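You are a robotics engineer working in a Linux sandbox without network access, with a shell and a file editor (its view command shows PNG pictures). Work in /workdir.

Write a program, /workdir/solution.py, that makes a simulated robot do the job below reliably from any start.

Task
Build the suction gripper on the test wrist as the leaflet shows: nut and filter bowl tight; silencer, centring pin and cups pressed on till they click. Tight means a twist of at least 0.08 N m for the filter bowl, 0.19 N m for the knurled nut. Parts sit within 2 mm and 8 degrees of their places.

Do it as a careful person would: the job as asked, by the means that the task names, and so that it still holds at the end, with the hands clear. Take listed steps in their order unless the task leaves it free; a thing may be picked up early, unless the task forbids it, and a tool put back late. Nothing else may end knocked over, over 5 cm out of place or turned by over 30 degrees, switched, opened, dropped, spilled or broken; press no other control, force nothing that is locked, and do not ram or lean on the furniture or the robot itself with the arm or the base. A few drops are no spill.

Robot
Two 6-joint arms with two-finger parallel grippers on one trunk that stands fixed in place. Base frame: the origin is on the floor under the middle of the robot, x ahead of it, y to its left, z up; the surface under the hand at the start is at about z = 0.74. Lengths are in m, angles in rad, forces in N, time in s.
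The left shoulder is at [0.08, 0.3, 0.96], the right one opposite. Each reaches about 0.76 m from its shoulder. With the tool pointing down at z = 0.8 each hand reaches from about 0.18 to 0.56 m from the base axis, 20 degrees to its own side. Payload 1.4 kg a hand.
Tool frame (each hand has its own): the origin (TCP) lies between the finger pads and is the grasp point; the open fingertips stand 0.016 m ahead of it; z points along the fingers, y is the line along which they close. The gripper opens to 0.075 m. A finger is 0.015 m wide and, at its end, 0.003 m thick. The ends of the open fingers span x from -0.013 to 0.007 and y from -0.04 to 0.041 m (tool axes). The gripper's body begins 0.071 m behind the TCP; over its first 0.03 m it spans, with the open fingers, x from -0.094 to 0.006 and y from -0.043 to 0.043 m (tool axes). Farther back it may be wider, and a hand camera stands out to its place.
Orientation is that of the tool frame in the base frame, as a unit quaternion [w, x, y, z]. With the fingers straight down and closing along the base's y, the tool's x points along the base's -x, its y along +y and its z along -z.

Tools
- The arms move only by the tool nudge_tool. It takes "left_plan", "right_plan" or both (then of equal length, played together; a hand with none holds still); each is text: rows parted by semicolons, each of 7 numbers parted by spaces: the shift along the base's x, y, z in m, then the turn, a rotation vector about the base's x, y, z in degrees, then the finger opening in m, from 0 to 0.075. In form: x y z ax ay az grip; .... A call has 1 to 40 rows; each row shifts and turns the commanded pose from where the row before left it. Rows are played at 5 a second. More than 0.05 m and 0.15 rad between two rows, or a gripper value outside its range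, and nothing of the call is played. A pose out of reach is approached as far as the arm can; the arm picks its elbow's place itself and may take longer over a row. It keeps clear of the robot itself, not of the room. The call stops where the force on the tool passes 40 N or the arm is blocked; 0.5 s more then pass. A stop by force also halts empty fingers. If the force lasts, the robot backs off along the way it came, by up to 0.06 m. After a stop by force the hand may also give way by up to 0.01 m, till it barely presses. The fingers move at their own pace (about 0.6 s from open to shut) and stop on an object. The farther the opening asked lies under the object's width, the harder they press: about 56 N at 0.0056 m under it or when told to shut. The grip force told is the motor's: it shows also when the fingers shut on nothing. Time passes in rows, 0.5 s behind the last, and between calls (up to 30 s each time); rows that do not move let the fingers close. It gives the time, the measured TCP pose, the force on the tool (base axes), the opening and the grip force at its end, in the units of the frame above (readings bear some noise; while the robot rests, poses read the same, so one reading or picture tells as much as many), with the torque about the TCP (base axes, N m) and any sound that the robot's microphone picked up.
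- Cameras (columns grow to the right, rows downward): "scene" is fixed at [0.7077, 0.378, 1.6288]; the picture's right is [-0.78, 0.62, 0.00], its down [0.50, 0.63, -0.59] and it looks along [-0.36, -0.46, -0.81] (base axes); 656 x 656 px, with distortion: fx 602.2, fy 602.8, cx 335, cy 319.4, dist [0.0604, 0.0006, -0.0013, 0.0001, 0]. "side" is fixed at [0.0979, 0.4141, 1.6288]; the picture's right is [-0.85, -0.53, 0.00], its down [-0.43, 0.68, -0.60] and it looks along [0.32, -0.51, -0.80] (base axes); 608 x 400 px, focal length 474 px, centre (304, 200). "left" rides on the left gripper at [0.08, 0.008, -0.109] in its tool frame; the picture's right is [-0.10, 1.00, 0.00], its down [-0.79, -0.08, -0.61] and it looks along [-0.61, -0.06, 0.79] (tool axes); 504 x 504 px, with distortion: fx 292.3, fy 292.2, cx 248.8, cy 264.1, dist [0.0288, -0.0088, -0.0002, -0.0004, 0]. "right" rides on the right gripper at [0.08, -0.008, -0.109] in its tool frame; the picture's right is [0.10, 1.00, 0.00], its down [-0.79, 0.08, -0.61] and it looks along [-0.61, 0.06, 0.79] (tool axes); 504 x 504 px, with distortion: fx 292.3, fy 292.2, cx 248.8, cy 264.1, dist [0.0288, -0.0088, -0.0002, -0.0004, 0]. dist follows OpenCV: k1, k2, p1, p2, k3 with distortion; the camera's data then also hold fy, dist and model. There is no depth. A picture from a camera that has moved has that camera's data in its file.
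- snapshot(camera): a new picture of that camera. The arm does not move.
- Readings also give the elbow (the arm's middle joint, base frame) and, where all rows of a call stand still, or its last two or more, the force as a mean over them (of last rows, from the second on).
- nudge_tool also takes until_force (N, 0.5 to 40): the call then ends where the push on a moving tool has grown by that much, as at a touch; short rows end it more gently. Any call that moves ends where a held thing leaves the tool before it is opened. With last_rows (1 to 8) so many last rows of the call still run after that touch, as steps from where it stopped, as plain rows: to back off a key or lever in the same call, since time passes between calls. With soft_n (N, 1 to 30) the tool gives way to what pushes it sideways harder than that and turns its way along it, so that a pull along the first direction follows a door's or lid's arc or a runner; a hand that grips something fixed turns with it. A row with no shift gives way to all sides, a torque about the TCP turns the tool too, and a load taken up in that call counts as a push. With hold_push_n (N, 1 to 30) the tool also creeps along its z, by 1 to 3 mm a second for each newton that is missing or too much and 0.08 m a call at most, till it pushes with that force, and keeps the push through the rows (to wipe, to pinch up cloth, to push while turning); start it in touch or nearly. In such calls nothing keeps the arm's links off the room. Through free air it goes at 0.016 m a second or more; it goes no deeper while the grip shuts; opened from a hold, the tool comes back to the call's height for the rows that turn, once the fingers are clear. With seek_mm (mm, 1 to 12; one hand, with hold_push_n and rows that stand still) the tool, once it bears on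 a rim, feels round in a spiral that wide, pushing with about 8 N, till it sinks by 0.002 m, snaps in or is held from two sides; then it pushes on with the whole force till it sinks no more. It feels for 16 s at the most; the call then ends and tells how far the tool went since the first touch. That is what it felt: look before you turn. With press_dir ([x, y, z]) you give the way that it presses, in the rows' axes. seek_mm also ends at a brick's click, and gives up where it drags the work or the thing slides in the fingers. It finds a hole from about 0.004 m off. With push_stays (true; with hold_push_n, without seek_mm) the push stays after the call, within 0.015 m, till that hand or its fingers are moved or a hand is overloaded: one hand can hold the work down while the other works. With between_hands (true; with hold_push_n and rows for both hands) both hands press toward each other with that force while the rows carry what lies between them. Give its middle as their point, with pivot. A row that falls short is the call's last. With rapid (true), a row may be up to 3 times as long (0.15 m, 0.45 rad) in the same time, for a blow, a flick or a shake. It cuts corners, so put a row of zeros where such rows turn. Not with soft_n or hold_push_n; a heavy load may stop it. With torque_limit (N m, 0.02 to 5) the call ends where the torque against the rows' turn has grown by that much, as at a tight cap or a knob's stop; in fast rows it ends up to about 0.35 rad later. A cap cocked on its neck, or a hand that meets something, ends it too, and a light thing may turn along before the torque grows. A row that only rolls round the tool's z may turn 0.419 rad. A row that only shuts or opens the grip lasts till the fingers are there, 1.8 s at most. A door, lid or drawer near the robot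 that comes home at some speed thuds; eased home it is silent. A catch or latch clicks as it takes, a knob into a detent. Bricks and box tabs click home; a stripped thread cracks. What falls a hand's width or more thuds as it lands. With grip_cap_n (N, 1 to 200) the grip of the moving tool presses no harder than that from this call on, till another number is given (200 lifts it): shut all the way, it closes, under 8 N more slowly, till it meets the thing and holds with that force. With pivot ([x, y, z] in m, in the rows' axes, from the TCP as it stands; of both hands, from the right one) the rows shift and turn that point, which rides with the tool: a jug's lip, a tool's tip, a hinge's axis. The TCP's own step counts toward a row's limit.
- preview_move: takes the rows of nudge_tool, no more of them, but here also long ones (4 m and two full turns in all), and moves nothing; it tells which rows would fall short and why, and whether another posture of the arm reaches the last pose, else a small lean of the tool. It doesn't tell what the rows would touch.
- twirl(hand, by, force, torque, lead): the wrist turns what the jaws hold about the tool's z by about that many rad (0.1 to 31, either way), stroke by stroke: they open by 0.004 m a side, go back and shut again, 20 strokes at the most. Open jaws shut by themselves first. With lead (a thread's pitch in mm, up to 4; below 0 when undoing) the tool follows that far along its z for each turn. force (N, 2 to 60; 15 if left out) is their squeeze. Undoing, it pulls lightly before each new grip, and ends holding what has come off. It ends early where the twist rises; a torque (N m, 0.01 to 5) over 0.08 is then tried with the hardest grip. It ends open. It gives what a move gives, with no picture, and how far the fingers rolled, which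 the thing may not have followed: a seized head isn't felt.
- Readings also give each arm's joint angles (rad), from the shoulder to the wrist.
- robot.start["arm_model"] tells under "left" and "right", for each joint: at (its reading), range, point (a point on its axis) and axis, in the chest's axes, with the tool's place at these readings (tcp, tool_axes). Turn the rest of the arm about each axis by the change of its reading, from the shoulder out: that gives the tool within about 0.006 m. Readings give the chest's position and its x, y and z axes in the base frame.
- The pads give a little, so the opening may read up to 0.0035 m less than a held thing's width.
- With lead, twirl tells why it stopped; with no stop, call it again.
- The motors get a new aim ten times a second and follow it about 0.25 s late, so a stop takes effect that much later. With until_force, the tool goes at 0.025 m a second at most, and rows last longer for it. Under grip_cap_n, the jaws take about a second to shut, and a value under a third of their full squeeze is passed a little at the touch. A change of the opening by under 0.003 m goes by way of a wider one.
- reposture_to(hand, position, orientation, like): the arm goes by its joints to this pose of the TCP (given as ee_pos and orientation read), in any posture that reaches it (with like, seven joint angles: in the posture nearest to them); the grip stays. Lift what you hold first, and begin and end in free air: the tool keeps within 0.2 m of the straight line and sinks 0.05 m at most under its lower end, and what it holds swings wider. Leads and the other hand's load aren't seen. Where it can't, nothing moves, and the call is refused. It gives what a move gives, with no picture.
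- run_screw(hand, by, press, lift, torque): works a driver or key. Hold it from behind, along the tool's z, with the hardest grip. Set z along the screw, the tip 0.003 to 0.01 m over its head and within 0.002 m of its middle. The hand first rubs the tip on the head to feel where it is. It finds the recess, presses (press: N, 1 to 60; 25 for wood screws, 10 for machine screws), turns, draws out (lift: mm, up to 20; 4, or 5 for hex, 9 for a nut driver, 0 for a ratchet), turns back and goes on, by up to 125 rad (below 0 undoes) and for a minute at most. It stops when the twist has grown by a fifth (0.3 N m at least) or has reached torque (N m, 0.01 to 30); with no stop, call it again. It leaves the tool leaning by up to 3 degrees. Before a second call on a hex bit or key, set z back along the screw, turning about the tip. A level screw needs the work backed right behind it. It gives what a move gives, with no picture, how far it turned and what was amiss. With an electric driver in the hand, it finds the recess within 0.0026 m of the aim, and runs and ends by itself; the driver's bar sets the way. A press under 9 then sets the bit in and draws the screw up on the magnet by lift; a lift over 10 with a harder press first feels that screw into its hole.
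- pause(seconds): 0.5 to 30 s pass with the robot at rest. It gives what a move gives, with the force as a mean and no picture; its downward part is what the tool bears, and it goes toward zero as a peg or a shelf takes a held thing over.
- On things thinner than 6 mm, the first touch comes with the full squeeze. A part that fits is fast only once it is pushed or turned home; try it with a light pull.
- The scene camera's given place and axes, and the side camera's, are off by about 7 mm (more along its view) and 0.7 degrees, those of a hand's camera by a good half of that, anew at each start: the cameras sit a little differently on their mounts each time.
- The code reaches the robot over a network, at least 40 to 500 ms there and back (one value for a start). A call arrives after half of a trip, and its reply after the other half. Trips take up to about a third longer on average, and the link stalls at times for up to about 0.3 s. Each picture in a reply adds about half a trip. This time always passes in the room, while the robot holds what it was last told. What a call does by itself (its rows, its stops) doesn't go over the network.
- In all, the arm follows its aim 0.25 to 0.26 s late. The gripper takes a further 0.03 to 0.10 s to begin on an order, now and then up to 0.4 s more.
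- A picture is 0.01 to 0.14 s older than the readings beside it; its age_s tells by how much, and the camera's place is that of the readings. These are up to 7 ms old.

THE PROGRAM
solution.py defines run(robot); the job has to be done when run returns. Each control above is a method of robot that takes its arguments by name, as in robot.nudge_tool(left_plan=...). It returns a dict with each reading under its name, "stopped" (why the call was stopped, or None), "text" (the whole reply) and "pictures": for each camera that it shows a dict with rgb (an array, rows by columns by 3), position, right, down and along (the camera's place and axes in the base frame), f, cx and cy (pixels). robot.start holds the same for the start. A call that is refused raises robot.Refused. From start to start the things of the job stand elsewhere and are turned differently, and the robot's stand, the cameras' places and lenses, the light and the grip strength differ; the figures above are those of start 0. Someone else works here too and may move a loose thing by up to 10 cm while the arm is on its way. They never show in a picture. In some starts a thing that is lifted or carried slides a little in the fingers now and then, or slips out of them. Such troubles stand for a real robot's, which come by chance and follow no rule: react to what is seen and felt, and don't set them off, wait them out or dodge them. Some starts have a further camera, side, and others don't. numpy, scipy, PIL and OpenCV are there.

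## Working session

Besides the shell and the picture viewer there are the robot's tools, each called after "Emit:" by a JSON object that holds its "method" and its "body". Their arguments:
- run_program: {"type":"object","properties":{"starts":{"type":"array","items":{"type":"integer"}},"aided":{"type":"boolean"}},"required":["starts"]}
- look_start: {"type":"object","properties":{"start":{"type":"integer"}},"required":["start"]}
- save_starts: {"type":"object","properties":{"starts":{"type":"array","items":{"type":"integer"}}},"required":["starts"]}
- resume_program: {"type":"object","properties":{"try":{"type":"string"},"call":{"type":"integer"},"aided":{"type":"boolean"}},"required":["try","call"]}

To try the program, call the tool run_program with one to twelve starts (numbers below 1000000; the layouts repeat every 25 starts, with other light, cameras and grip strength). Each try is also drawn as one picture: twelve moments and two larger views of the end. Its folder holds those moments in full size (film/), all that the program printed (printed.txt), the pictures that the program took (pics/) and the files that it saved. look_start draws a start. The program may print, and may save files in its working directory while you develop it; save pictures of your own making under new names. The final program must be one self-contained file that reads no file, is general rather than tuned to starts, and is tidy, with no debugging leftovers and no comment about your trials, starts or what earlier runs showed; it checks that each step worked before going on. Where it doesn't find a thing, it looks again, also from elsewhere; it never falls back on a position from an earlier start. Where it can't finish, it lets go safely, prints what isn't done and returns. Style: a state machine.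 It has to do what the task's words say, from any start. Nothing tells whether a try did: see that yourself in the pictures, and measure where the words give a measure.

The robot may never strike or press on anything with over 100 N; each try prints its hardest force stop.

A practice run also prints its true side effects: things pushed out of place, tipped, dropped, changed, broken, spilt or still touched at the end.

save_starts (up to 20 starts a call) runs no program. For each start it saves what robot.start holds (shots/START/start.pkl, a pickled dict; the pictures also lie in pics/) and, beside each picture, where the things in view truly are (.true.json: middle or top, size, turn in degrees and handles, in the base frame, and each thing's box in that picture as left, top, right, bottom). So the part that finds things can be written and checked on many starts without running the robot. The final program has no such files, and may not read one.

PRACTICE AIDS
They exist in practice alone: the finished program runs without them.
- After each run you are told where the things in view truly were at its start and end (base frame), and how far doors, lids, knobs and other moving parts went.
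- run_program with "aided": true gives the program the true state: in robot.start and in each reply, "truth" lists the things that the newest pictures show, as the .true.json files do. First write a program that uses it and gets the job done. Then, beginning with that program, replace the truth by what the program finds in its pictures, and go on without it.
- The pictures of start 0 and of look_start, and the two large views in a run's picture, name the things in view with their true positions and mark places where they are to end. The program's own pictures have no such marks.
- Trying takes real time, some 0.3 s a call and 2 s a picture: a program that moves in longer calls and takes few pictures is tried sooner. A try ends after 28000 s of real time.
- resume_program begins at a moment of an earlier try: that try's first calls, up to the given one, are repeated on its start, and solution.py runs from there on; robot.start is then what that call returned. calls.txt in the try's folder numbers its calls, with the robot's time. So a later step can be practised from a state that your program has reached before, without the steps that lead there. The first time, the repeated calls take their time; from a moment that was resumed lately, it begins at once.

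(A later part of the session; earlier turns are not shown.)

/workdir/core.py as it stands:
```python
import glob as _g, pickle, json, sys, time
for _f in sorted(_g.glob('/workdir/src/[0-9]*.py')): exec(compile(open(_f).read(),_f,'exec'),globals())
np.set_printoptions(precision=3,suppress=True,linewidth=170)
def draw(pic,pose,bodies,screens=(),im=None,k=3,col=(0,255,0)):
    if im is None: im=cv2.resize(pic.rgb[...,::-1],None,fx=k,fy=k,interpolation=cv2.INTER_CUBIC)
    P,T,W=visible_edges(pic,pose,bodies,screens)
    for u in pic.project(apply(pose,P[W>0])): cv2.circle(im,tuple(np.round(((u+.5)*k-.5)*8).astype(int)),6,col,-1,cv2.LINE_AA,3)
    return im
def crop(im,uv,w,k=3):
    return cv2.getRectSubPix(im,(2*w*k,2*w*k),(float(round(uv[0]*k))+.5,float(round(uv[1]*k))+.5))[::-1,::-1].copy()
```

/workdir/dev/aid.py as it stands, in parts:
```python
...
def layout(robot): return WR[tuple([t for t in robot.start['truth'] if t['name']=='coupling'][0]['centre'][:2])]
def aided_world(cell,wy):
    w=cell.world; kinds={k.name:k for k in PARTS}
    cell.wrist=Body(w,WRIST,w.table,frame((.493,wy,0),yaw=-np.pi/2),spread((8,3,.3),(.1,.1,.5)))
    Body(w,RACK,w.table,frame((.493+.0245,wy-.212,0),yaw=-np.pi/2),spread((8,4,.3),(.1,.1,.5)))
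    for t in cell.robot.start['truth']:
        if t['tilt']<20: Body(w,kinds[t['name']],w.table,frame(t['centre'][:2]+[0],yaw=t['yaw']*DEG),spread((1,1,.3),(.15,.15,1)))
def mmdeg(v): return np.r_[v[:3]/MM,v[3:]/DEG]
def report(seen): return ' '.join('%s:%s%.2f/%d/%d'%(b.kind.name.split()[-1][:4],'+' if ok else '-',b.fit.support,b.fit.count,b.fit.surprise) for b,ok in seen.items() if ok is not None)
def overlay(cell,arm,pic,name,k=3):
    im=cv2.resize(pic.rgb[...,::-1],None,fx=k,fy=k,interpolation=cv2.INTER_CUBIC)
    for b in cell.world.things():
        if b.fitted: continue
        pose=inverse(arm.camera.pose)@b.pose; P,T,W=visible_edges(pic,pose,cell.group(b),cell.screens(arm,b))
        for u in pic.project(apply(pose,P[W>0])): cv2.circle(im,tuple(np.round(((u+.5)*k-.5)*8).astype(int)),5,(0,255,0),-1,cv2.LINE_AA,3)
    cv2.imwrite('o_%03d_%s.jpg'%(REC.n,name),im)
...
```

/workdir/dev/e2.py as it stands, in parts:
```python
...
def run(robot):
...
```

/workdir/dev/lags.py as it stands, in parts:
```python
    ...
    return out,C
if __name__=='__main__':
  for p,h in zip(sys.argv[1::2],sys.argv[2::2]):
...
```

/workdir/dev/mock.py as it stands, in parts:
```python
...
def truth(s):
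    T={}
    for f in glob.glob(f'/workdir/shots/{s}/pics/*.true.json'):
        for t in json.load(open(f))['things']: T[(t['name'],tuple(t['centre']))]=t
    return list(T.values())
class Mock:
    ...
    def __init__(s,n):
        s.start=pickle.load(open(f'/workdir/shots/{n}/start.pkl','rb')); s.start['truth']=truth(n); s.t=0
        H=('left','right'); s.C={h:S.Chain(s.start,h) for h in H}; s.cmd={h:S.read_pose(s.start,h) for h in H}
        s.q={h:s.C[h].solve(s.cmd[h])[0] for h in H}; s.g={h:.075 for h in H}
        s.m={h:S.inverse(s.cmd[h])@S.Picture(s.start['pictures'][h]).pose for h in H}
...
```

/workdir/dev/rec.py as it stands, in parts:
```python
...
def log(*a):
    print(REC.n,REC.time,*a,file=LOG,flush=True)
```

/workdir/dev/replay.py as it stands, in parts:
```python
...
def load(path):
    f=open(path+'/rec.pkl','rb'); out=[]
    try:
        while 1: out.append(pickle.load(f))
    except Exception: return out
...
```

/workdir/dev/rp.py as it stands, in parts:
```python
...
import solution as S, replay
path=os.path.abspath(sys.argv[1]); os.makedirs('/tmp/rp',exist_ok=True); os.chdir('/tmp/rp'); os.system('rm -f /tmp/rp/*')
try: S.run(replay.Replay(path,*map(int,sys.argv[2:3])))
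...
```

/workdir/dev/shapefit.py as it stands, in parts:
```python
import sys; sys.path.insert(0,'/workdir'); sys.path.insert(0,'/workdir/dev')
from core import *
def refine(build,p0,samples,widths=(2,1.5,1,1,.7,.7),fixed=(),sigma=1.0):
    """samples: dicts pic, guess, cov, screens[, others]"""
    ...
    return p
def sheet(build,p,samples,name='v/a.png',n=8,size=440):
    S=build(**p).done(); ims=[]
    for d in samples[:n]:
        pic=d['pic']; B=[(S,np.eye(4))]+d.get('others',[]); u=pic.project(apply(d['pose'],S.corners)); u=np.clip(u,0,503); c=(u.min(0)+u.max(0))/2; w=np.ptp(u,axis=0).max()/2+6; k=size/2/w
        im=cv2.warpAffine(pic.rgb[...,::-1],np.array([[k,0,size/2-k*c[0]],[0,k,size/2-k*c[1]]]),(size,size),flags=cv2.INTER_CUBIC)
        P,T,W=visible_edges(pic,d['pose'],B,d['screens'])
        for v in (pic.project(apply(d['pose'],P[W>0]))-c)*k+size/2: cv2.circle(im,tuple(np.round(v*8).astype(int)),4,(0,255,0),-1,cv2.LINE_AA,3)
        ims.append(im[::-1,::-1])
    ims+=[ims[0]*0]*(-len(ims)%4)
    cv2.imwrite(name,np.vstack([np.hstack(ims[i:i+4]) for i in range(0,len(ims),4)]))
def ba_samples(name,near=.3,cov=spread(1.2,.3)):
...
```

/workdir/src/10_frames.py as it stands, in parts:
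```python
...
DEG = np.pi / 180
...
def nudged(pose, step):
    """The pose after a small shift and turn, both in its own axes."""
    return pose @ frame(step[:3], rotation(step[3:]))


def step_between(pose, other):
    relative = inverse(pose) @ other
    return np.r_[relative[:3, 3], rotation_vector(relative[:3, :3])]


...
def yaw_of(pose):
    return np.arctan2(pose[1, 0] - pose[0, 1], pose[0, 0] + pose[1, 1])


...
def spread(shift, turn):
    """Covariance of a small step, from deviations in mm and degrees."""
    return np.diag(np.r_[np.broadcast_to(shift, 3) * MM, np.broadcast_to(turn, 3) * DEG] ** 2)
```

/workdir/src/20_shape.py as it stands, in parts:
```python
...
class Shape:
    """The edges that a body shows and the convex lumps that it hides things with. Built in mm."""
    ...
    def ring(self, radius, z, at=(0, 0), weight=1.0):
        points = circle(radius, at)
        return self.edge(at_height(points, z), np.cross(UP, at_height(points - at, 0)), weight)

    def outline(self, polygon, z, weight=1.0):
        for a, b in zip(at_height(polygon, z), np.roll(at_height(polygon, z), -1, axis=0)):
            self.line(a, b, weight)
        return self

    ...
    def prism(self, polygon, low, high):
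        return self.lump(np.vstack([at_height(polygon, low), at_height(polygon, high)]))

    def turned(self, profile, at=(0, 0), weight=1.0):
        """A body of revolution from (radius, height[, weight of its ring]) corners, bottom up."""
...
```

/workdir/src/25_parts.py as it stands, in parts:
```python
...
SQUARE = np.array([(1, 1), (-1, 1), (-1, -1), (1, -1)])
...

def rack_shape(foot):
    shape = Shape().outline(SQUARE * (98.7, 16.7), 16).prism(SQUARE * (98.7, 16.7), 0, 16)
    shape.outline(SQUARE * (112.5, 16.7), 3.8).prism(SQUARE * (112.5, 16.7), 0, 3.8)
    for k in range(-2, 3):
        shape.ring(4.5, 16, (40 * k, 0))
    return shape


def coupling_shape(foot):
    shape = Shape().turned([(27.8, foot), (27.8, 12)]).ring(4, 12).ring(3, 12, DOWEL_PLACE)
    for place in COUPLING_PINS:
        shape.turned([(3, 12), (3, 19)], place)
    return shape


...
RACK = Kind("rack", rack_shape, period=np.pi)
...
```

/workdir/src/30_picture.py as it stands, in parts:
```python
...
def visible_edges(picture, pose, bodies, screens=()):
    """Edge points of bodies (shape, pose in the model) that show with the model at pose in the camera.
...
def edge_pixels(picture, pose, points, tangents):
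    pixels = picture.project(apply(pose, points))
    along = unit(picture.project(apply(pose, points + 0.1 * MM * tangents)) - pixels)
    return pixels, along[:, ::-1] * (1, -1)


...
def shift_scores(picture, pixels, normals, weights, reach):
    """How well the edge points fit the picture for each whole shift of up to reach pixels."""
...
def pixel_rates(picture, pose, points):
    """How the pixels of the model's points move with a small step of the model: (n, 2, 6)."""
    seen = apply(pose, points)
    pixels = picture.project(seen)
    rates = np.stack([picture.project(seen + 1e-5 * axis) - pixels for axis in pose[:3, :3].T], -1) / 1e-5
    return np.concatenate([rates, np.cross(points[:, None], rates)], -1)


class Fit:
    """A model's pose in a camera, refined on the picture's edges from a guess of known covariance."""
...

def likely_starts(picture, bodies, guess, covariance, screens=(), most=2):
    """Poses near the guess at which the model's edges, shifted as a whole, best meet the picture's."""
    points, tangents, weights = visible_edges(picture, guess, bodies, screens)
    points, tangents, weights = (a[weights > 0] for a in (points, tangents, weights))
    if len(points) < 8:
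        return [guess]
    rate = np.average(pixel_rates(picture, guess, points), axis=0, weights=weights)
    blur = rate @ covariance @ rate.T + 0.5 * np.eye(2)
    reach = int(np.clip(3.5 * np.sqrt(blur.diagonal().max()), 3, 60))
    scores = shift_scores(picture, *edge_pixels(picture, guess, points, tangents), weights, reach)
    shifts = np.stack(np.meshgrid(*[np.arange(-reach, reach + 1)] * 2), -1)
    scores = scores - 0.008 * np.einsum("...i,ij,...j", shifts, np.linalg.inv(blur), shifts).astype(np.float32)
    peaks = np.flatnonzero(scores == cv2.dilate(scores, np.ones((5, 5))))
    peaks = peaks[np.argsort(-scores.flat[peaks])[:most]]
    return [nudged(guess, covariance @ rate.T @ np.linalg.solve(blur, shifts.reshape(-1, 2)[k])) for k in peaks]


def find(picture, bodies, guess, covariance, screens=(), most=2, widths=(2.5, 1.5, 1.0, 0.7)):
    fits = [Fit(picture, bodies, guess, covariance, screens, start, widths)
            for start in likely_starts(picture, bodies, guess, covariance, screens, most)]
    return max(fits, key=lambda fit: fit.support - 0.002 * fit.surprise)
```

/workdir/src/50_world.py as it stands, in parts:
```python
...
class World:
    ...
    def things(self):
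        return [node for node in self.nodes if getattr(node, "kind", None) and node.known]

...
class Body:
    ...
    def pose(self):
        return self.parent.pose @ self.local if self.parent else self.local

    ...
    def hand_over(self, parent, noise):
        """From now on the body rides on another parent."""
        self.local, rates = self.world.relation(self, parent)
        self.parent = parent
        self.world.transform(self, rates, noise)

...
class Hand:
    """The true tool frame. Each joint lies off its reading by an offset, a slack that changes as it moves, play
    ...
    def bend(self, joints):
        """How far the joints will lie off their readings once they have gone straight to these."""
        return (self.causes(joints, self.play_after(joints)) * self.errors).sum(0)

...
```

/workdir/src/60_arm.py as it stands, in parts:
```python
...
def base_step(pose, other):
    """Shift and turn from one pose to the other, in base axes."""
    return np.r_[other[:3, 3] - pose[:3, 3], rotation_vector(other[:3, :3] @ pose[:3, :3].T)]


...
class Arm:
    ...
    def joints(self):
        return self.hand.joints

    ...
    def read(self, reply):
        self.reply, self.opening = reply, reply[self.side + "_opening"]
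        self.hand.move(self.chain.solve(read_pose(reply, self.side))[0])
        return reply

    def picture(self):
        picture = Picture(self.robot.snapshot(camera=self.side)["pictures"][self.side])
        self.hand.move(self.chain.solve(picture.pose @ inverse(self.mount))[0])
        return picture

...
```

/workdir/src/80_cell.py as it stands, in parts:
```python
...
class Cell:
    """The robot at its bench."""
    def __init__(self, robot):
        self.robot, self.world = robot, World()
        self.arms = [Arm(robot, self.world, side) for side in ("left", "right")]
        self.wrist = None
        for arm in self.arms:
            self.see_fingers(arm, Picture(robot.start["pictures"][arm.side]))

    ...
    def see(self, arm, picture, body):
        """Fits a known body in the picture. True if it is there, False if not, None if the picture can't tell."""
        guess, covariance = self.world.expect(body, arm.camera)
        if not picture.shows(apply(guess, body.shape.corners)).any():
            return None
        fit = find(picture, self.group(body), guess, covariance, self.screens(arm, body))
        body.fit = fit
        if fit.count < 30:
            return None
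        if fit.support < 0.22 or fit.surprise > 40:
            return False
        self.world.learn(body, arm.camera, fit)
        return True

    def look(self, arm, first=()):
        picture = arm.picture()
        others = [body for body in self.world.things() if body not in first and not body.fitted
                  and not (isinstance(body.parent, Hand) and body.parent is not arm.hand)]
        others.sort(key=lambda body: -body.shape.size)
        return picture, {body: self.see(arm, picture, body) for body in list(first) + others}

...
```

View /workdir/v/a.png

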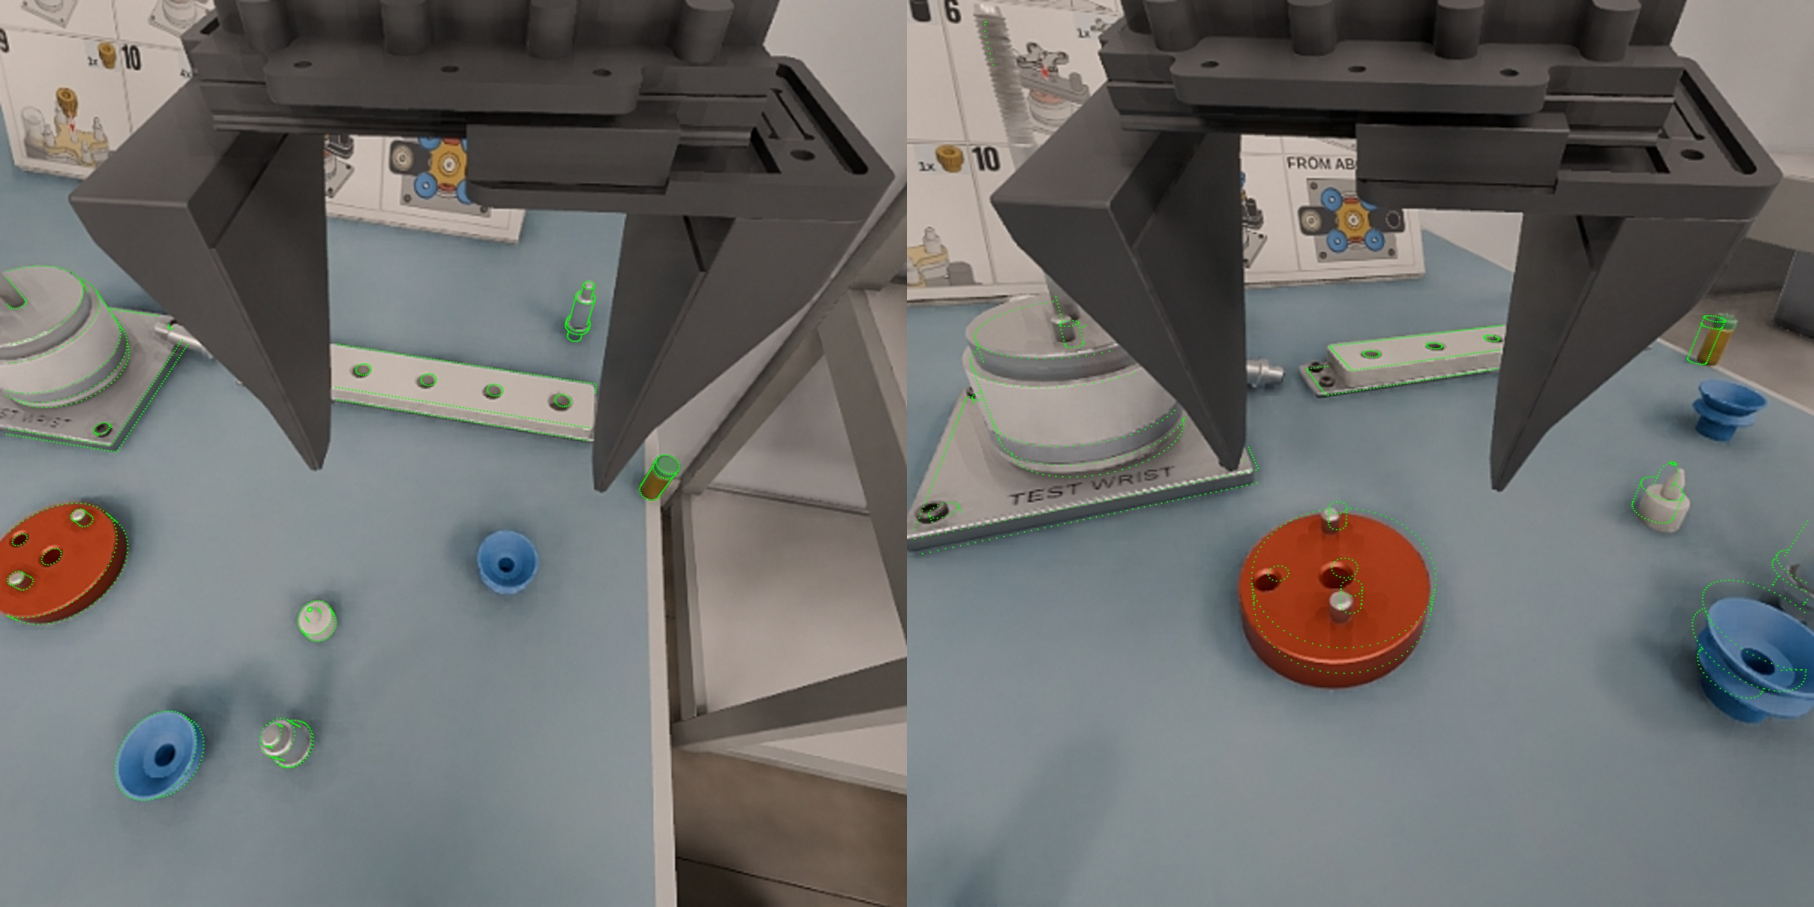

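```bash
cd /workdir && cat > dev/s2.py <<'E'
from shapefit import *
def build(px,py,pt,fx,fy,ft,hr,sx,sy,sr,sh,pitch):
    s=Shape().outline(SQUARE*(px,py),pt).prism(SQUARE*(px,py),0,pt)
    s.outline(SQUARE*(fx,fy),ft).outline(SQUARE*(fx,fy),1.2,.5).prism(SQUARE*(fx,fy),0,ft)
    for c in SQUARE*(sx,sy): s.turned([(sr,ft,0),(sr,sh)],c)
    for k in range(-2,3): s.ring(hr,pt,(pitch*k,0))
    return s
p=dict(px=98.7,py=15,pt=16,fx=112.5,fy=16.7,ft=3.8,hr=4.5,sx=106,sy=9,sr=3,sh=6.5,pitch=40)
S=ba_samples('rack',.34,spread(2,.5)); print(len(S))
p=refine(build,p,S,(3,2,2,1.5,1,1,.7,.7),sigma=2); S.sort(key=lambda d:np.linalg.norm(d['guess'][:3,3])); sheet(build,p,S[::2],n=4,size=480)
E
cd dev && python s2.py 2>&1 | tail -12; mv v/a.png ../v/a.png 2>/dev/null; cd ..; sed -i "s#name='v/a.png'#name='/workdir/v/a.png'#" dev/shapefit.py; python dev/s2.py | tail -2
```

```text
5
3 [0.54 0.58 0.61] 3.09
2 [0.67 0.69 0.75] 0.65
2 [0.69 0.71 0.77] 0.4
1.5 [0.65 0.71 0.73] 0.19
1 [0.59 0.64 0.65] 0.08
1 [0.59 0.64 0.65] 0.08
0.7 [0.5  0.56 0.58] 0.07
0.7 [0.5  0.56 0.59] 0.06
{'px': 101.82, 'py': 17.35, 'pt': 12.25, 'fx': 113.24, 'fy': 17.09, 'ft': 1.39, 'hr': 5.34, 'sx': 106.58, 'sy': 9.04, 'sr': 2.83, 'sh': 3.66, 'pitch': 40.32}
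0.7 [0.5  0.56 0.59] 0.06
{'px': 101.82, 'py': 17.35, 'pt': 12.25, 'fx': 113.24, 'fy': 17.09, 'ft': 1.39, 'hr': 5.34, 'sx': 106.58, 'sy': 9.04, 'sr': 2.83, 'sh': 3.66, 'pitch': 40.32}
```

View /workdir/v/a.png

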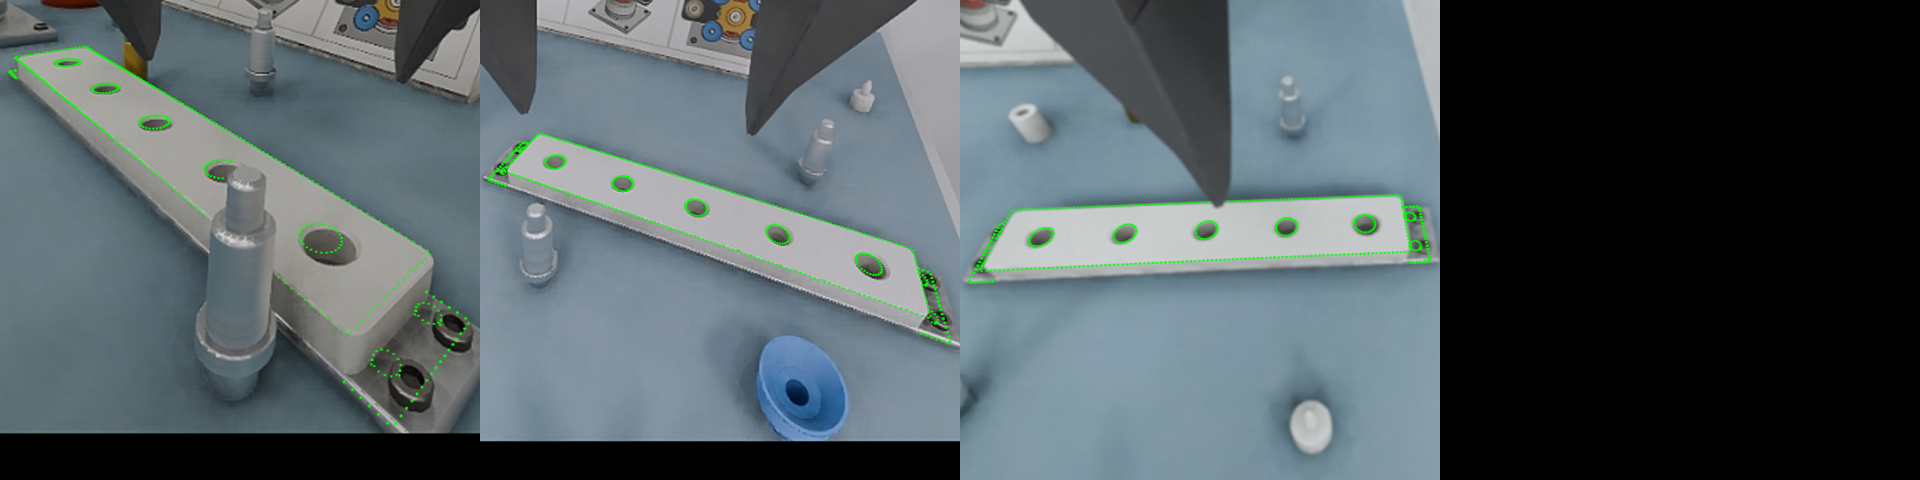

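```bash
cd /workdir
python - <<'E'
import pickle,glob
for f in sorted(glob.glob('/workdir/runs/*/log.pkl')):
    L=pickle.load(open(f,'rb'))
    try: print(f,len(L),list(L[0].keys()),[ (l['h'][0],l['tag']) for l in L][:60], 'truth' , L[0].get('truth') is not None)
    except Exception as e: print(f,type(L),e)
L=pickle.load(open('/workdir/runs/009_start12/log.pkl','rb')); print(L[0]['read'].keys() if hasattr(L[0]['read'],'keys') else L[0]['read']); print(L[0]['truth'][:2])
E
```

```text
/workdir/runs/006_start0/log.pkl <class 'list'> 'h'
/workdir/runs/006_start3/log.pkl <class 'list'> 'h'
/workdir/runs/007_start0/log.pkl <class 'list'> 'h'
/workdir/runs/008_start0/log.pkl 53 ['h', 'tag', 'read', 'pic', 'truth', 'pc', 'Rc'] [('r', 'wrist'), ('r', 'wrist'), ('r', 'wrist'), ('r', 'wrist'), ('r', 'wrist'), ('r', 'wrist'), ('r', 'wrist'), ('r', 'wrist'), ('r', 'wrist'), ('r', 'wrist'), ('r', 'wrist'), ('r', 'wrist'), ('r', 'wrist'), ('r', 'wrist'), ('l', 'wrist'), ('l', 'wrist'), ('l', 'wrist'), ('l', 'wrist'), ('l', 'wrist'), ('l', 'wrist'), ('r', 'cup stem'), ('r', 'cup stem'), ('r', 'cup stem'), ('r', 'suction cup'), ('r', 'suction cup'), ('r', 'suction cup'), ('l', 'manifold'), ('l', 'manifold'), ('l', 'manifold'), ('r', 'coupling'), ('r', 'coupling'), ('r', 'coupling'), ('l', 'keeper plate'), ('l', 'keeper plate'), ('l', 'keeper plate'), ('r', 'centring pin'), ('r', 'centring pin'), ('r', 'centring pin'), ('l', 'silencer'), ('l', 'silencer'), ('l', 'silencer'), ('l', 'ejector body'), ('l', 'ejector body'), ('l', 'ejector body'), ('l', 'filter bowl'), ('l', 'filter bowl'), ('l', 'filter bowl'), ('r', 'filter element'), ('r', 'filter element'), ('r', 'filter element'), ('r', 'nozzle cartridge'), ('r', 'nozzle cartridge'), ('r', 'nozzle cartridge')] truth True
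/workdir/runs/008_start1/log.pkl 14 ['h', 'tag', 'read', 'pic', 'truth', 'pc', 'Rc'] [('r', 'wrist'), ('r', 'wrist'), ('r', 'wrist'), ('r', 'wrist'), ('r', 'wrist'), ('r', 'wrist'), ('r', 'wrist'), ('r', 'wrist'), ('r', 'wrist'), ('r', 'wrist'), ('r', 'wrist'), ('r', 'wrist'), ('r', 'wrist'), ('r', 'wrist')] truth True
/workdir/runs/009_start12/log.pkl 38 ['h', 'tag', 'read', 'pic', 'pc', 'Rc'] [('r', 'filter bowl'), ('r', 'filter bowl'), ('r', 'filter bowl'), ('r', 'cup stem'), ('r', 'cup stem'), ('r', 'cup stem'), ('l', 'suction cup'), ('l', 'suction cup'), ('l', 'ejector body'), ('l', 'ejector body'), ('l', 'ejector body'), ('l', 'ejector body'), ('r', 'nozzle cartridge'), ('r', 'nozzle cartridge'), ('l', 'knurled nut'), ('l', 'knurled nut'), ('l', 'manifold'), ('l', 'manifold'), ('l', 'manifold'), ('l', 'manifold'), ('r', 'silencer'), ('r', 'silencer'), ('r', 'centring pin'), ('r', 'centring pin'), ('l', 'keeper plate'), ('l', 'keeper plate'), ('l', 'coupling'), ('l', 'coupling'), ('l', 'wrist'), ('l', 'wrist'), ('l', 'wrist'), ('l', 'wrist'), ('l', 'wrist'), ('l', 'wrist'), ('r', 'rack'), ('r', 'rack'), ('r', 'rack'), ('r', 'rack')] truth False
/workdir/runs/009_start13/log.pkl 31 ['h', 'tag', 'read', 'pic', 'pc', 'Rc'] [('r', 'suction cup'), ('r', 'suction cup'), ('r', 'cup stem'), ('r', 'cup stem'), ('l', 'knurled nut'), ('l', 'knurled nut'), ('l', 'keeper plate'), ('l', 'keeper plate'), ('l', 'keeper plate'), ('r', 'coupling'), ('r', 'coupling'), ('r', 'coupling'), ('r', 'coupling'), ('l', 'ejector body'), ('l', 'ejector body'), ('l', 'ejector body'), ('l', 'ejector body'), ('r', 'filter element'), ('l', 'manifold'), ('l', 'manifold'), ('l', 'manifold'), ('l', 'wrist'), ('l', 'wrist'), ('l', 'wrist'), ('l', 'wrist'), ('l', 'wrist'), ('l', 'wrist'), ('r', 'rack'),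 ('r', 'rack'), ('r', 'rack'), ('r', 'rack')] truth False
/workdir/runs/009_start23/log.pkl 34 ['h', 'tag', 'read', 'pic', 'pc', 'Rc'] [('r', 'nozzle cartridge'), ('r', 'nozzle cartridge'), ('r', 'centring pin'), ('l', 'cup stem'), ('l', 'cup stem'), ('r', 'knurled nut'), ('r', 'knurled nut'), ('l', 'coupling'), ('l', 'coupling'), ('l', 'coupling'), ('l', 'coupling'), ('r', 'suction cup'), ('r', 'suction cup'), ('r', 'filter element'), ('l', 'ejector body'), ('l', 'ejector body'), ('l', 'ejector body'), ('l', 'ejector body'), ('l', 'manifold'), ('l', 'manifold'), ('l', 'manifold'), ('l', 'manifold'), ('r', 'silencer'), ('r', 'filter bowl'), ('r', 'wrist'), ('r', 'wrist'), ('r', 'wrist'), ('r', 'wrist'), ('r', 'wrist'), ('r', 'wrist'), ('r', 'rack'), ('r', 'rack'), ('r', 'rack'), ('r', 'rack')] truth False
dict_keys(['stopped', 'time', 'left_ee_pos', 'left_orientation', 'left_force', 'left_wrist_torque', 'left_opening', 'left_finger_force', 'left_joint angles', 'left_elbow', 'right_ee_pos', 'right_orientation', 'right_force', 'right_wrist_torque', 'right_opening', 'right_finger_force', 'right_joint angles', 'right_elbow', "right joints allow a turn about the tool's z of", 'chest position', 'chest axes'])Traceback (most recent call last):
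  File "<stdin>", line 6, in <module>
KeyError: 'truth'
```

```bash
cd /workdir && python - <<'E'
s=open('src/30_picture.py').read()
a=s.index('def likely_starts')
s=s[:a]+'''def likely_starts(picture, bodies, guess, covariance, screens=(), most=2):
    """Poses near the guess at which the model's edges best meet the picture's: a grid over the steps that change the
    model's look, and for each of them all the shifts of the whole."""
    points, tangents, weights = visible_edges(picture, guess, bodies, screens)
    keep = np.flatnonzero(weights > 0)
    if len(keep) < 8:
        return [guess]
    keep = keep[::len(keep) // 200 + 1]
    pixels, normals = edge_pixels(picture, guess, points[keep], tangents[keep])
    rates, weights = pixel_rates(picture, guess, points[keep]), weights[keep]
    rate = np.average(rates, axis=0, weights=weights)
    blur = rate @ covariance @ rate.T + 0.5 * np.eye(2)
    gain = covariance @ rate.T @ np.linalg.inv(blur)
    rest = np.linalg.cholesky(covariance - gain @ rate @ covariance)
    _, warps, ways = np.linalg.svd(np.einsum("ni,nij->nj", normals, rates) @ rest / np.sqrt(len(keep)), False)
    grids = [np.linspace(-2.4, 2.4, 2 * count + 1) * (count > 0) for count in np.minimum(warps[:3] * 1.2, 3).astype(int)]
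    reach = int(np.clip(3.5 * np.sqrt(blur.diagonal().max()), 4, 70))
    shifts = np.stack(np.meshgrid(*[np.arange(-reach, reach + 1)] * 2), -1)
    far = np.einsum("...i,ij,...j", shifts, np.linalg.inv(blur), shifts).astype(np.float32)
    steps, scores = [], []
    for amounts in sorted(itertools.product(*grids), key=np.linalg.norm)[:45]:
        steps.append(rest @ ways[:3].T @ amounts)
        scores.append(shift_scores(picture, pixels + rates @ steps[-1], normals, weights, reach)
                      - 0.005 * (far + float(np.dot(amounts, amounts))))
    best, scores = np.argmax(scores, axis=0), np.max(scores, axis=0)
    peaks = np.flatnonzero(scores == cv2.dilate(scores, np.ones((5, 5))))
    peaks = peaks[np.argsort(-scores.flat[peaks])[:most]]
    return [nudged(guess, steps[best.flat[k]] + gain @ shifts.reshape(-1, 2)[k]) for k in peaks]


def find(picture, bodies, guess, covariance, screens=(), most=2, widths=(2.0, 1.3, 1.0, 0.8)):
    fits = [Fit(picture, bodies, guess, covariance, screens, start, widths)
            for start in likely_starts(picture, bodies, guess, covariance, screens, most)]
    return max(fits, key=lambda fit: fit.support - 0.002 * fit.surprise)
'''
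open('src/30_picture.py','w').write(s)
s=open('src/25_parts.py').read()
a=s.index('def rack_shape'); b=s.index('def coupling_shape')
s=s[:a]+'''def rack_shape(foot):
    shape = Shape().outline(SQUARE * (100, 17), 15).prism(SQUARE * (100, 17), 0, 16)
    shape.outline(SQUARE * (113, 18), 3, 0.5).prism(SQUARE * (115, 18), 0, 7)
    for k in range(-2, 3):
        shape.ring(5.2, 15, (40 * k, 0), 2)
    return shape


'''+s[b:]
open('src/25_parts.py','w').write(s)
E
cat > dev/bench.py <<'E'
"""Tracks recorded pictures with the world model; prints supports and surprises."""
import sys,os; sys.path.insert(0,'/workdir'); sys.path.insert(0,'/workdir/dev')
from core import *
import core, replay, mock
exec(open('/workdir/dev/aid.py').read())
class REC: n=0
def log(*a): print(REC.n,*a)
class Feed:
    def __init__(s,start): s.start=start
    def snapshot(s,camera): return dict(pictures={camera:s.pic})
def events(run):
    p='/workdir/runs/'+run; n=int(run.split('start')[1])
    if os.path.exists(p+'/rec.pkl'):
        C=replay.load(p); start=C[0][2]
        ev=[('pic',c[1]['camera'],c[2]['pictures'][c[1]['camera']]) if c[0]=='snapshot' else ('read',None,c[2]) for c in C[1:]]
    else:
        start=pickle.load(open(f'/workdir/shots/{n}/start.pkl','rb')); ev=[]
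        for l in pickle.load(open(p+'/log.pkl','rb')): ev+=[('read',None,l['read']),('pic',l['h'],l['pic'])]
    start['truth']=mock.truth(n); return start,ev
def bench(run,verbose=False,hook=None):
    start,ev=events(run); rb=Feed(start); cell=Cell(rb); aided_world(cell,layout(rb)[1]); out=[]
    for arm in cell.arms: ev.insert(0,('pic',arm.side,start['pictures'][arm.side]))
    for i,(what,side,d) in enumerate(ev):
        REC.n=i
        if what=='read':
            for arm in cell.arms:
                arm.read(d); held=d[arm.side+'_finger_force']>20 and arm.opening>.005
                if held and not arm.load:
                    b=min([b for b in cell.world.things() if b.kind.width],key=lambda b:np.linalg.norm(b.pose[:3,3]-arm.hand.pose[:3,3]))
                    b.hand_over(arm.hand,spread(1.5,1.5)); arm.load=b
                if arm.load and not held: arm.load.hand_over(cell.wrist,spread(2,2)); arm.load=None
        elif side in ('left','right'):
            arm=cell.arms[side=='right']; rb.pic=d; pic,seen=cell.look(arm)
            out+=[(side,b.kind.name,ok,b.fit.support,b.fit.count,b.fit.surprise) for b,ok in seen.items() if ok is not None]
            if verbose: log(side[0],report(seen)); overlay(cell,arm,pic,'b')
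            if hook: hook(cell,arm,pic,seen)
    return cell,out
RUNS=['008_start0','008_start1','009_start12','009_start13','009_start23','012_start22','012_start7']
def summary(run):
    t=time.time(); cell,out=bench(run); s=''
    for side in ('left','right'):
        a=np.array([o[2:] for o in out if o[0]==side],float)
        if len(a): ok=a[:,0]>0; s+=' | %s n%d ok%.2f sup %s sur %s'%(side,len(a),ok.mean(),np.percentile(a[:,1],[10,50,90]).round(2),np.percentile(a[ok,3],[50,90]).round(1) if ok.any() else '')
    return run+s+' %ds'%(time.time()-t),out
if __name__=='__main__':
    os.makedirs('/tmp/rp',exist_ok=True); os.chdir('/tmp/rp')
    if sys.argv[1:]: os.system('rm -f /tmp/rp/*'); bench(sys.argv[1],True)
    else:
        import multiprocessing as mp; O=[]
        for s,o in mp.Pool(2).imap(summary,RUNS): print(s); O+=o
        for k in sorted({o[1] for o in O}): print(k,np.percentile([o[3] for o in O if o[1]==k],[5,25,50,75]).round(2),end='; ')
E
python - <<'E'
s=open('/workdir/src/80_cell.py').read()
s=s.replace("if fit.support < 0.22 or fit.surprise > 40:","if fit.support < 0.36 or fit.surprise > 40:")
s=s.replace("if body not in first and not body.fitted\n","if body not in first and not body.fitted and body.kind is not RACK\n")
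open('/workdir/src/80_cell.py','w').write(s)
E
export OMP_NUM_THREADS=1 OPENBLAS_NUM_THREADS=1; python dev/bench.py
```

```text
008_start0 | left n162 ok0.99 sup [0.52 0.64 0.75] sur [0.5 2.4] | right n196 ok0.89 sup [0.36 0.48 0.67] sur [1.3 8.1] 21s
008_start1 | left n1 ok1.00 sup [0.93 0.93 0.93] sur [0.1 0.1] | right n99 ok0.95 sup [0.48 0.66 0.76] sur [1.3 8.2] 7s
009_start12 | left n152 ok0.96 sup [0.4  0.54 0.65] sur [0.7 3. ] | right n123 ok1.00 sup [0.46 0.56 0.69] sur [0.7 3.2] 16s
009_start13 | left n92 ok0.90 sup [0.37 0.59 0.7 ] sur [1.2 7.4] | right n91 ok0.82 sup [0.29 0.52 0.65] sur [ 3.2 13.5] 12s
009_start23 | left n94 ok0.98 sup [0.41 0.53 0.64] sur [1.  4.2] | right n160 ok0.99 sup [0.48 0.61 0.74] sur [0.9 5.6] 14s
012_start22 | left n193 ok0.98 sup [0.47 0.56 0.68] sur [0.4 4.3] | right n18 ok0.89 sup [0.36 0.4  0.55] sur [0.4 4.4] 13s
012_start7 | left n8 ok1.00 sup [0.69 0.74 0.79] sur [0.3 1.5] | right n168 ok0.92 sup [0.43 0.63 0.78] sur [0.2 5.5] 11s
centring pin [0.3  0.49 0.57 0.62]; coupling [0.42 0.54 0.57 0.63]; cup stem [0.34 0.44 0.52 0.58]; ejector body [0.45 0.53 0.64 0.72]; filter bowl [0.33 0.46 0.57 0.62]; filter element [0.37 0.65 0.71 0.78]; keeper plate [0.38 0.55 0.59 0.67]; knurled nut [0.03 0.55 0.68 0.73]; manifold [0.4  0.51 0.63 0.69]; nozzle cartridge [0.44 0.53 0.62 0.68]; silencer [0.5  0.59 0.69 0.77]; suction cup [0.34 0.49 0.55 0.62]; test wrist [0.38 0.49 0.56 0.61]; 
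```

```bash
cd /workdir && export OMP_NUM_THREADS=1 OPENBLAS_NUM_THREADS=1; python dev/bench.py 012_start7 | head -9 | cut -c1-260; python dev/bench.py 009_start13 | grep " r " | cut -c1-260
```

```text
0 r wris:+0.54/399/9 coup:+0.63/215/7 stem:+0.42/133/5 stem:+0.49/149/1 cup:+0.72/100/0 cart:+0.70/99/2 pin:+0.69/99/0
1 l wris:+0.68/63/0 body:+0.78/351/1 mani:+0.69/219/0 elem:+0.78/74/1
2 l wris:+0.69/62/0 body:+0.79/351/0 mani:+0.69/219/0 elem:+0.78/74/0
3 r wris:+0.56/399/9 coup:+0.64/216/1 stem:+0.44/133/0 stem:+0.51/149/0 cup:+0.71/100/0 cart:+0.68/99/0 pin:+0.73/99/0
5 r wris:-0.22/426/15 coup:-0.19/235/15 cup:-0.40/120/51 cart:+0.61/102/17 pin:-0.32/102/12 elem:-0.24/64/17
7 r wris:-0.18/342/3 coup:-0.15/231/12 cup:-0.29/63/2 cup:-0.23/30/5 pin:-0.26/101/12
12 r wris:-0.21/284/4 coup:-0.21/230/21 cup:+0.40/54/31 pin:+0.54/101/2
15 r wris:-0.28/403/17 coup:+0.56/219/6 cup:+0.37/99/2 cart:+0.62/102/8 pin:+0.53/102/4
17 r wris:-0.30/654/12 body:+0.69/293/17 mani:+0.68/355/18 coup:+0.53/220/0 stem:+0.65/144/6 cup:+0.54/151/0 cup:+0.51/43/2 nut:+0.78/159/0 elem:+0.80/100/5
0 r wris:+0.80/100/1 stem:+0.40/139/0 stem:+0.43/148/3 stem:+0.49/148/2 bowl:+0.63/56/1 cup:+0.54/115/1 pin:+0.64/101/7
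3 r wris:-0.26/730/22 plat:+0.55/348/26 cup:+0.52/150/24 elem:+0.53/99/9
5 r wris:-0.29/183/6 body:+0.61/405/23 mani:+0.56/196/3 plat:+0.64/96/7 cup:+0.50/129/0 nut:+0.70/132/2
7 r stem:+0.40/102/14 stem:-0.33/150/6 stem:+0.46/156/14 pin:-0.29/101/2
9 r stem:+0.40/136/3 stem:+0.53/155/3 pin:+0.49/100/4
21 r wris:+0.49/721/12 body:+0.56/263/4 mani:+0.41/50/0 plat:+0.51/324/0 coup:+0.63/228/6 stem:+0.38/93/8 cup:+0.55/167/15 nut:-0.21/136/0 elem:+0.48/100/0
23 r wris:+0.49/525/9 coup:+0.56/223/7 stem:+0.57/133/1 stem:+0.42/155/2 stem:-0.29/133/0 cup:+0.51/165/3 cup:+0.58/163/15 pin:-0.15/81/0 elem:+0.38/100/0
25 r wris:+0.61/507/4 coup:+0.63/236/3 stem:+0.58/154/2 stem:+0.42/153/1 cup:+0.51/145/0 cup:+0.49/153/3 pin:+0.42/102/1 elem:+0.68/100/0
27 r wris:+0.58/98/3 body:+0.70/30/1 coup:+0.58/170/14 cup:+0.61/116/0 sile:+0.95/47/1 nut:-0.34/51/0
37 r wris:+0.69/74/3 plat:+0.52/307/7 cart:+0.48/101/7 elem:-0.06/99/0
57 r wris:+0.46/686/7 body:+0.49/469/1 mani:+0.36/274/0 plat:-0.31/120/0 coup:-0.20/109/0 stem:-0.15/153/2 stem:+0.40/154/8 stem:-0.18/152/3 cup:+0.57/166/3 sile:-0.33/61/1 nut:-0.26/53/0 cart:+0.42/102/4 elem:-0.32/100/2
59 r wris:+0.59/243/5 stem:+0.58/49/2 stem:+0.61/148/1 stem:+0.55/153/1 cart:+0.63/101/10 pin:+0.57/81/1 elem:+0.69/101/0
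61 r wris:+0.59/396/4 stem:+0.66/141/1 stem:+0.51/151/0 cart:+0.64/86/5 pin:+0.65/102/0
63 r wris:+0.62/284/4 stem:+0.60/71/2 stem:+0.47/145/1 cart:+0.60/102/7 pin:+0.65/101/0 elem:+0.74/87/0
```

```bash
cd /workdir && export OMP_NUM_THREADS=1 OPENBLAS_NUM_THREADS=1; cat > /tmp/a.py <<'E'
import sys; sys.path.insert(0,'/workdir/dev')
from bench import *
os.chdir('/tmp/rp')
Hand.SLACK[:]=.5*DEG; Hand.DOUBT[1]=.5*DEG; Hand.DOUBT[0]*=1.5
def hook(cell,arm,pic,seen):
    if arm.side=='right' and (REC.n<22 or REC.n>50): print(REC.n,arm.joints.round(2),'bend',np.degrees(arm.hand.bend(arm.joints)).round(2),report(seen)[:60],mmdeg(step_between(arm.mount,arm.camera.local)).round(1))
for run in ('012_start7','009_start13'):
    cell,out=bench(run,hook=hook); print(np.degrees(cell.arms[1].hand.errors)); print(cell.wrist.pose[:3,3],np.degrees(yaw_of(cell.wrist.pose)),cell.world.table.pose[2,3])
E
python /tmp/a.py
```

```text
0 [0.01 0.46 1.63 1.04 1.56 0.01] bend [-0.88  2.95 -4.12  4.61 -1.58  3.52] wris:+0.59/400/9 coup:+0.71/216/5 stem:+0.49/134/2 stem:+0.4 [-0.8 -4.5  2.1  0.1  0.1  0.1]
3 [0.01 0.46 1.63 1.04 1.56 0.01] bend [-0.95  2.91 -3.94  4.42 -1.58  3.5 ] wris:+0.60/400/4 coup:+0.67/216/7 stem:+0.49/133/0 stem:+0.5 [-0.9 -4.4  2.1  0.2  0.1  0.2]
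5 [-0.55  0.45  2.    0.47  1.29 -1.09] bend [ 0.59  3.   -3.77  4.65 -1.99  5.56] wris:+0.56/434/11 coup:+0.72/234/1 stem:+0.52/35/0 cup:+0.59 [-0.9 -4.3  2.1  0.2  0.1  0.2]
7 [-0.57  0.52  2.05  0.34  1.3  -1.13] bend [ 0.72  2.6  -3.86  4.88 -2.21  5.39] wris:+0.59/309/3 coup:+0.68/232/1 cup:+0.53/67/0 pin:+0.67/1 [-0.8 -4.3  2.1  0.2  0.1  0.2]
12 [-0.55  0.55  2.06  0.3   1.31 -1.11] bend [ 0.32  2.69 -3.93  4.85 -2.14  5.15] wris:+0.60/248/1 coup:+0.62/231/1 cup:+0.50/56/0 pin:+0.65/1 [-0.8 -4.3  2.1  0.2  0.1  0.2]
15 [-0.55  0.47  2.03  0.41  1.31 -1.1 ] bend [ 0.45  3.   -3.77  4.42 -2.1   5.14] wris:+0.55/414/1 coup:+0.57/220/2 cup:+0.57/99/0 cart:+0.65/ [-0.9 -4.3  2.1  0.2  0.1  0.2]
17 [-0.5   0.82  0.88  1.14  1.84  0.71] bend [ 0.58  3.66 -4.93  4.96 -1.91  4.96] wris:+0.55/658/14 body:+0.74/292/12 mani:+0.71/355/1 coup:+0 [-1.5 -4.3  2.2  0.2  0.4  0.3]
20 [-0.5   0.79  0.97  1.08  1.86  0.73] bend [ 0.64  3.94 -4.96  5.11 -2.06  5.05] wris:+0.56/662/2 body:+0.71/302/1 mani:+0.70/354/0 coup:+0.5 [-1.7 -4.2  2.2  0.2  0.4  0.3]
52 [-0.51  0.77  1.05  1.02  1.85  0.71] bend [ 0.64  3.63 -4.96  5.2  -1.96  5.  ] wris:+0.56/633/0 body:+0.70/304/0 mani:+0.70/354/0 coup:+0.5 [-2.1 -4.2  2.2  0.2  0.6  0.4]
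56 [-0.5   0.8   0.97  1.05  1.85  0.72] bend [ 0.32  3.91 -4.92  4.96 -2.17  4.88] wris:+0.58/639/0 body:+0.75/295/0 mani:+0.68/355/0 coup:+0.5 [-2.1 -4.2  2.2  0.2  0.6  0.4]
58 [-0.51  0.67  1.23  0.83  1.84  0.7 ] bend [ 0.71  3.3  -4.48  5.01 -2.17  5.04] wris:+0.58/603/2 body:+0.77/289/0 mani:+0.71/354/0 coup:+0.5 [-2.1 -4.2  2.2  0.3  0.6  0.4]
[[ 0.22  2.89 -4.08  4.41 -2.11  4.72]
 [ 0.3  -0.39  0.06  0.2  -0.04  0.23]
 [-0.2   0.   -0.   -0.04 -0.09 -0.08]
 [ 0.    0.    0.    0.27  0.07  0.  ]
 [ 0.    0.72 -0.46  0.13 -0.02  0.  ]]
[ 0.49 -0.05  0.73] -89.97993323650107 0.7342836162246834
0 [0.   0.46 1.64 1.04 1.56 0.01] bend [-0.82 -2.17  1.22 -1.35 -2.66 -0.91] wris:+0.80/100/0 stem:+0.44/138/3 stem:+0.46/147/1 stem:+0.4 [-1.3  2.3  2.9 -0.2 -0.1 -0.3]
3 [-0.79  0.6   1.94 -0.08  1.19 -0.44] bend [-2.3  -1.97  2.35 -2.58 -3.34 -2.  ] wris:+0.53/732/14 plat:+0.68/348/2 cup:+0.45/150/4 elem:+0.5 [-1.4  2.1  2.9 -0.3 -0.  -0.3]
5 [-0.66  0.8   1.44  0.73  2.16  1.29] bend [-2.02 -2.    3.12 -4.29 -3.63 -2.04] wris:+0.45/182/10 body:+0.64/408/1 mani:+0.60/197/2 plat:+0. [-0.7  2.5  2.9 -0.1 -0.3 -0.4]
7 [-0.45  0.76  1.6   0.68  0.75 -1.46] bend [-1.88 -2.15  3.2  -3.25 -2.53 -2.66] stem:+0.49/104/1 stem:+0.46/150/3 stem:+0.51/155/1 pin:+0.37 [-0.6  2.5  2.9 -0.1 -0.3 -0.4]
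9 [-0.39  0.69  1.69  0.5   0.87 -1.19] bend [-1.95 -2.36  3.24 -3.28 -2.94 -2.43] stem:+0.44/136/0 stem:+0.54/156/2 pin:+0.53/100/0 [-0.7  2.5  2.9 -0.1 -0.3 -0.4]
21 [-0.75  0.33  2.56 -0.58  1.4  -0.17] bend [-2.38 -2.15  2.39 -3.02 -3.36 -1.46] wris:+0.51/719/4 body:+0.56/263/8 mani:-0.30/48/0 plat:+0.52 [-0.6  2.5  2.9 -0.1 -0.3 -0.4]
57 [0.17 0.61 1.78 0.47 2.49 1.25] bend [-0.42 -2.26  3.05 -3.15 -2.72 -0.21] wris:+0.54/708/13 body:+0.51/469/5 mani:+0.37/273/0 plat:-0. [-0.7  2.4  2.7 -0.1 -0.3 -0.3]
59 [-0.33  0.38  2.1   0.07  1.38 -0.29] bend [-1.53 -2.65  3.   -3.22 -2.67 -1.53] wris:+0.64/245/2 stem:+0.58/49/0 stem:+0.63/148/0 stem:+0.56 [-0.7  2.4  2.7 -0.1 -0.3 -0.3]
61 [-0.24  0.56  1.68  0.57  1.58  0.03] bend [-1.4  -2.58  3.26 -3.58 -2.69 -1.48] wris:+0.63/401/1 stem:+0.63/140/1 stem:+0.51/151/1 cart:+0.8 [-0.7  2.4  2.7 -0.2 -0.3 -0.3]
63 [-0.24  0.82  1.06  0.99  1.59  0.08] bend [-1.23 -2.63  3.79 -3.62 -2.72 -1.44] wris:+0.64/286/1 stem:+0.65/71/0 stem:+0.46/145/2 cart:+0.79 [-0.7  2.2  2.7 -0.2 -0.3 -0.3]
[[-1.73 -1.69  2.54 -3.51 -2.92 -1.67]
 [ 0.51 -0.38  0.9  -0.28  0.27  0.37]
 [-0.16  0.   -0.    0.02 -0.06 -0.14]
 [ 0.    0.    0.    0.1   0.14  0.  ]
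 [ 0.   -0.47  0.37  0.26  0.02  0.  ]]
[ 0.49 -0.    0.74] -89.88147065491466 0.7392949465667298
```

```bash
cd /workdir && export OMP_NUM_THREADS=1 OPENBLAS_NUM_THREADS=1; cat > /tmp/a.py <<'E'
import sys; sys.path.insert(0,'/workdir/dev')
from bench import *
os.chdir('/tmp/rp')
Hand.SLACK[:]=.5*DEG; Hand.DOUBT[1]=.5*DEG; Hand.DOUBT[0]=3*DEG
def one(run):
    rows=[]
    def hook(cell,arm,pic,seen):
        rows.append((arm.side,arm.joints.copy(),mmdeg(base_step(arm.chain.pose(arm.joints),arm.hand.pose)),sum(bool(v) for v in seen.values())))
    cell,out=bench(run,hook=hook); s=run+' ok %.2f table %.1f\n'%(np.mean([o[2] for o in out]),cell.world.table.pose[2,3]*1000)
    for arm in cell.arms:
        R=np.array([r[2] for r in rows if r[0]==arm.side and r[3]>=2])
        if len(R)>4: s+='  %s off %s tcp err mean %s sd %s\n'%(arm.side[0],np.degrees(arm.hand.errors[0]).round(1),R.mean(0).round(1),R.std(0).round(1))
    return s
import multiprocessing as mp
for s in mp.Pool(2).imap(one,RUNS): print(s,end='')
E
python /tmp/a.py
```

```text
008_start0 ok 0.97 table 744.9
  l off [ 0.9 -2.   0.8 -0.6  2.2  2.5] tcp err mean [-0.9 -2.9  7.3  0.6 -1.8  1.8] sd [1.4 1.5 1.9 0.7 0.6 0.4]
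  r off [-0.  -3.6  2.7 -2.8  1.4  5.1] tcp err mean [-0.9  1.6  9.   0.8 -3.   4.7] sd [2.9 2.3 2.8 1.1 1.5 0.3]
008_start1 ok 0.89 table 737.2
  r off [-0.5  0.9 -0.6  1.  -1.1 -1.5] tcp err mean [-1.5  1.2 -2.1 -0.5  1.3 -1.1] sd [1.5 2.8 1.1 0.6 0.4 0.4]
009_start12 ok 0.97 table 738.7
  l off [ 0.7 -0.4 -0.2  0.4  1.7 -0.3] tcp err mean [-0.7  0.   1.4  1.4 -0.5 -0.1] sd [1.3 1.  1.2 0.2 0.4 0.5]
  r off [-0.4  0.5 -0.9  1.2 -1.2  0.5] tcp err mean [-0.3 -1.2 -2.1 -1.5  0.8  0.2] sd [0.9 1.8 1.6 0.3 0.4 0.3]
009_start13 ok 0.90 table 739.9
  l off [ 0.4 -1.1  0.4 -0.2  0.6 -1.4] tcp err mean [-1.1  1.   2.6  1.  -0.7 -1.1] sd [0.8 1.3 0.9 0.4 0.4 0.4]
  r off [-1.7 -2.   2.3 -3.1 -3.1 -1.7] tcp err mean [-2.3  5.1  6.9 -0.6 -3.4 -0.8] sd [2.3 3.7 3.1 1.4 1.1 0.6]
009_start23 ok 0.98 table 738.4
  l off [ 0.3 -0.4  0.8 -0.9  0.9  2.3] tcp err mean [-0.6 -0.   0.6 -0.3 -0.6  2. ] sd [1.1 1.9 1.4 1.  0.6 0.2]
  r off [-0.7  1.3 -1.8  2.5 -2.2  3.3] tcp err mean [ 0.  -2.8 -4.2 -3.8  0.7  2.3] sd [1.6 2.7 3.5 1.  1.3 0.7]
012_start22 ok 0.98 table 737.8
  l off [ 0.7  0.6 -1.   0.9  2.7 -1.4] tcp err mean [ 1.1  2.7  0.5  2.9 -0.9 -1.2] sd [1.4 1.5 1.7 0.5 0.4 0.3]
012_start7 ok 1.00 table 733.8
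  r off [ 0.2  3.7 -4.4  4.5 -2.1  4.7] tcp err mean [  3.8 -11.3  -8.7  -4.2   1.5   3.7] sd [2.  3.2 4.4 1.  1.1 0.4]
```

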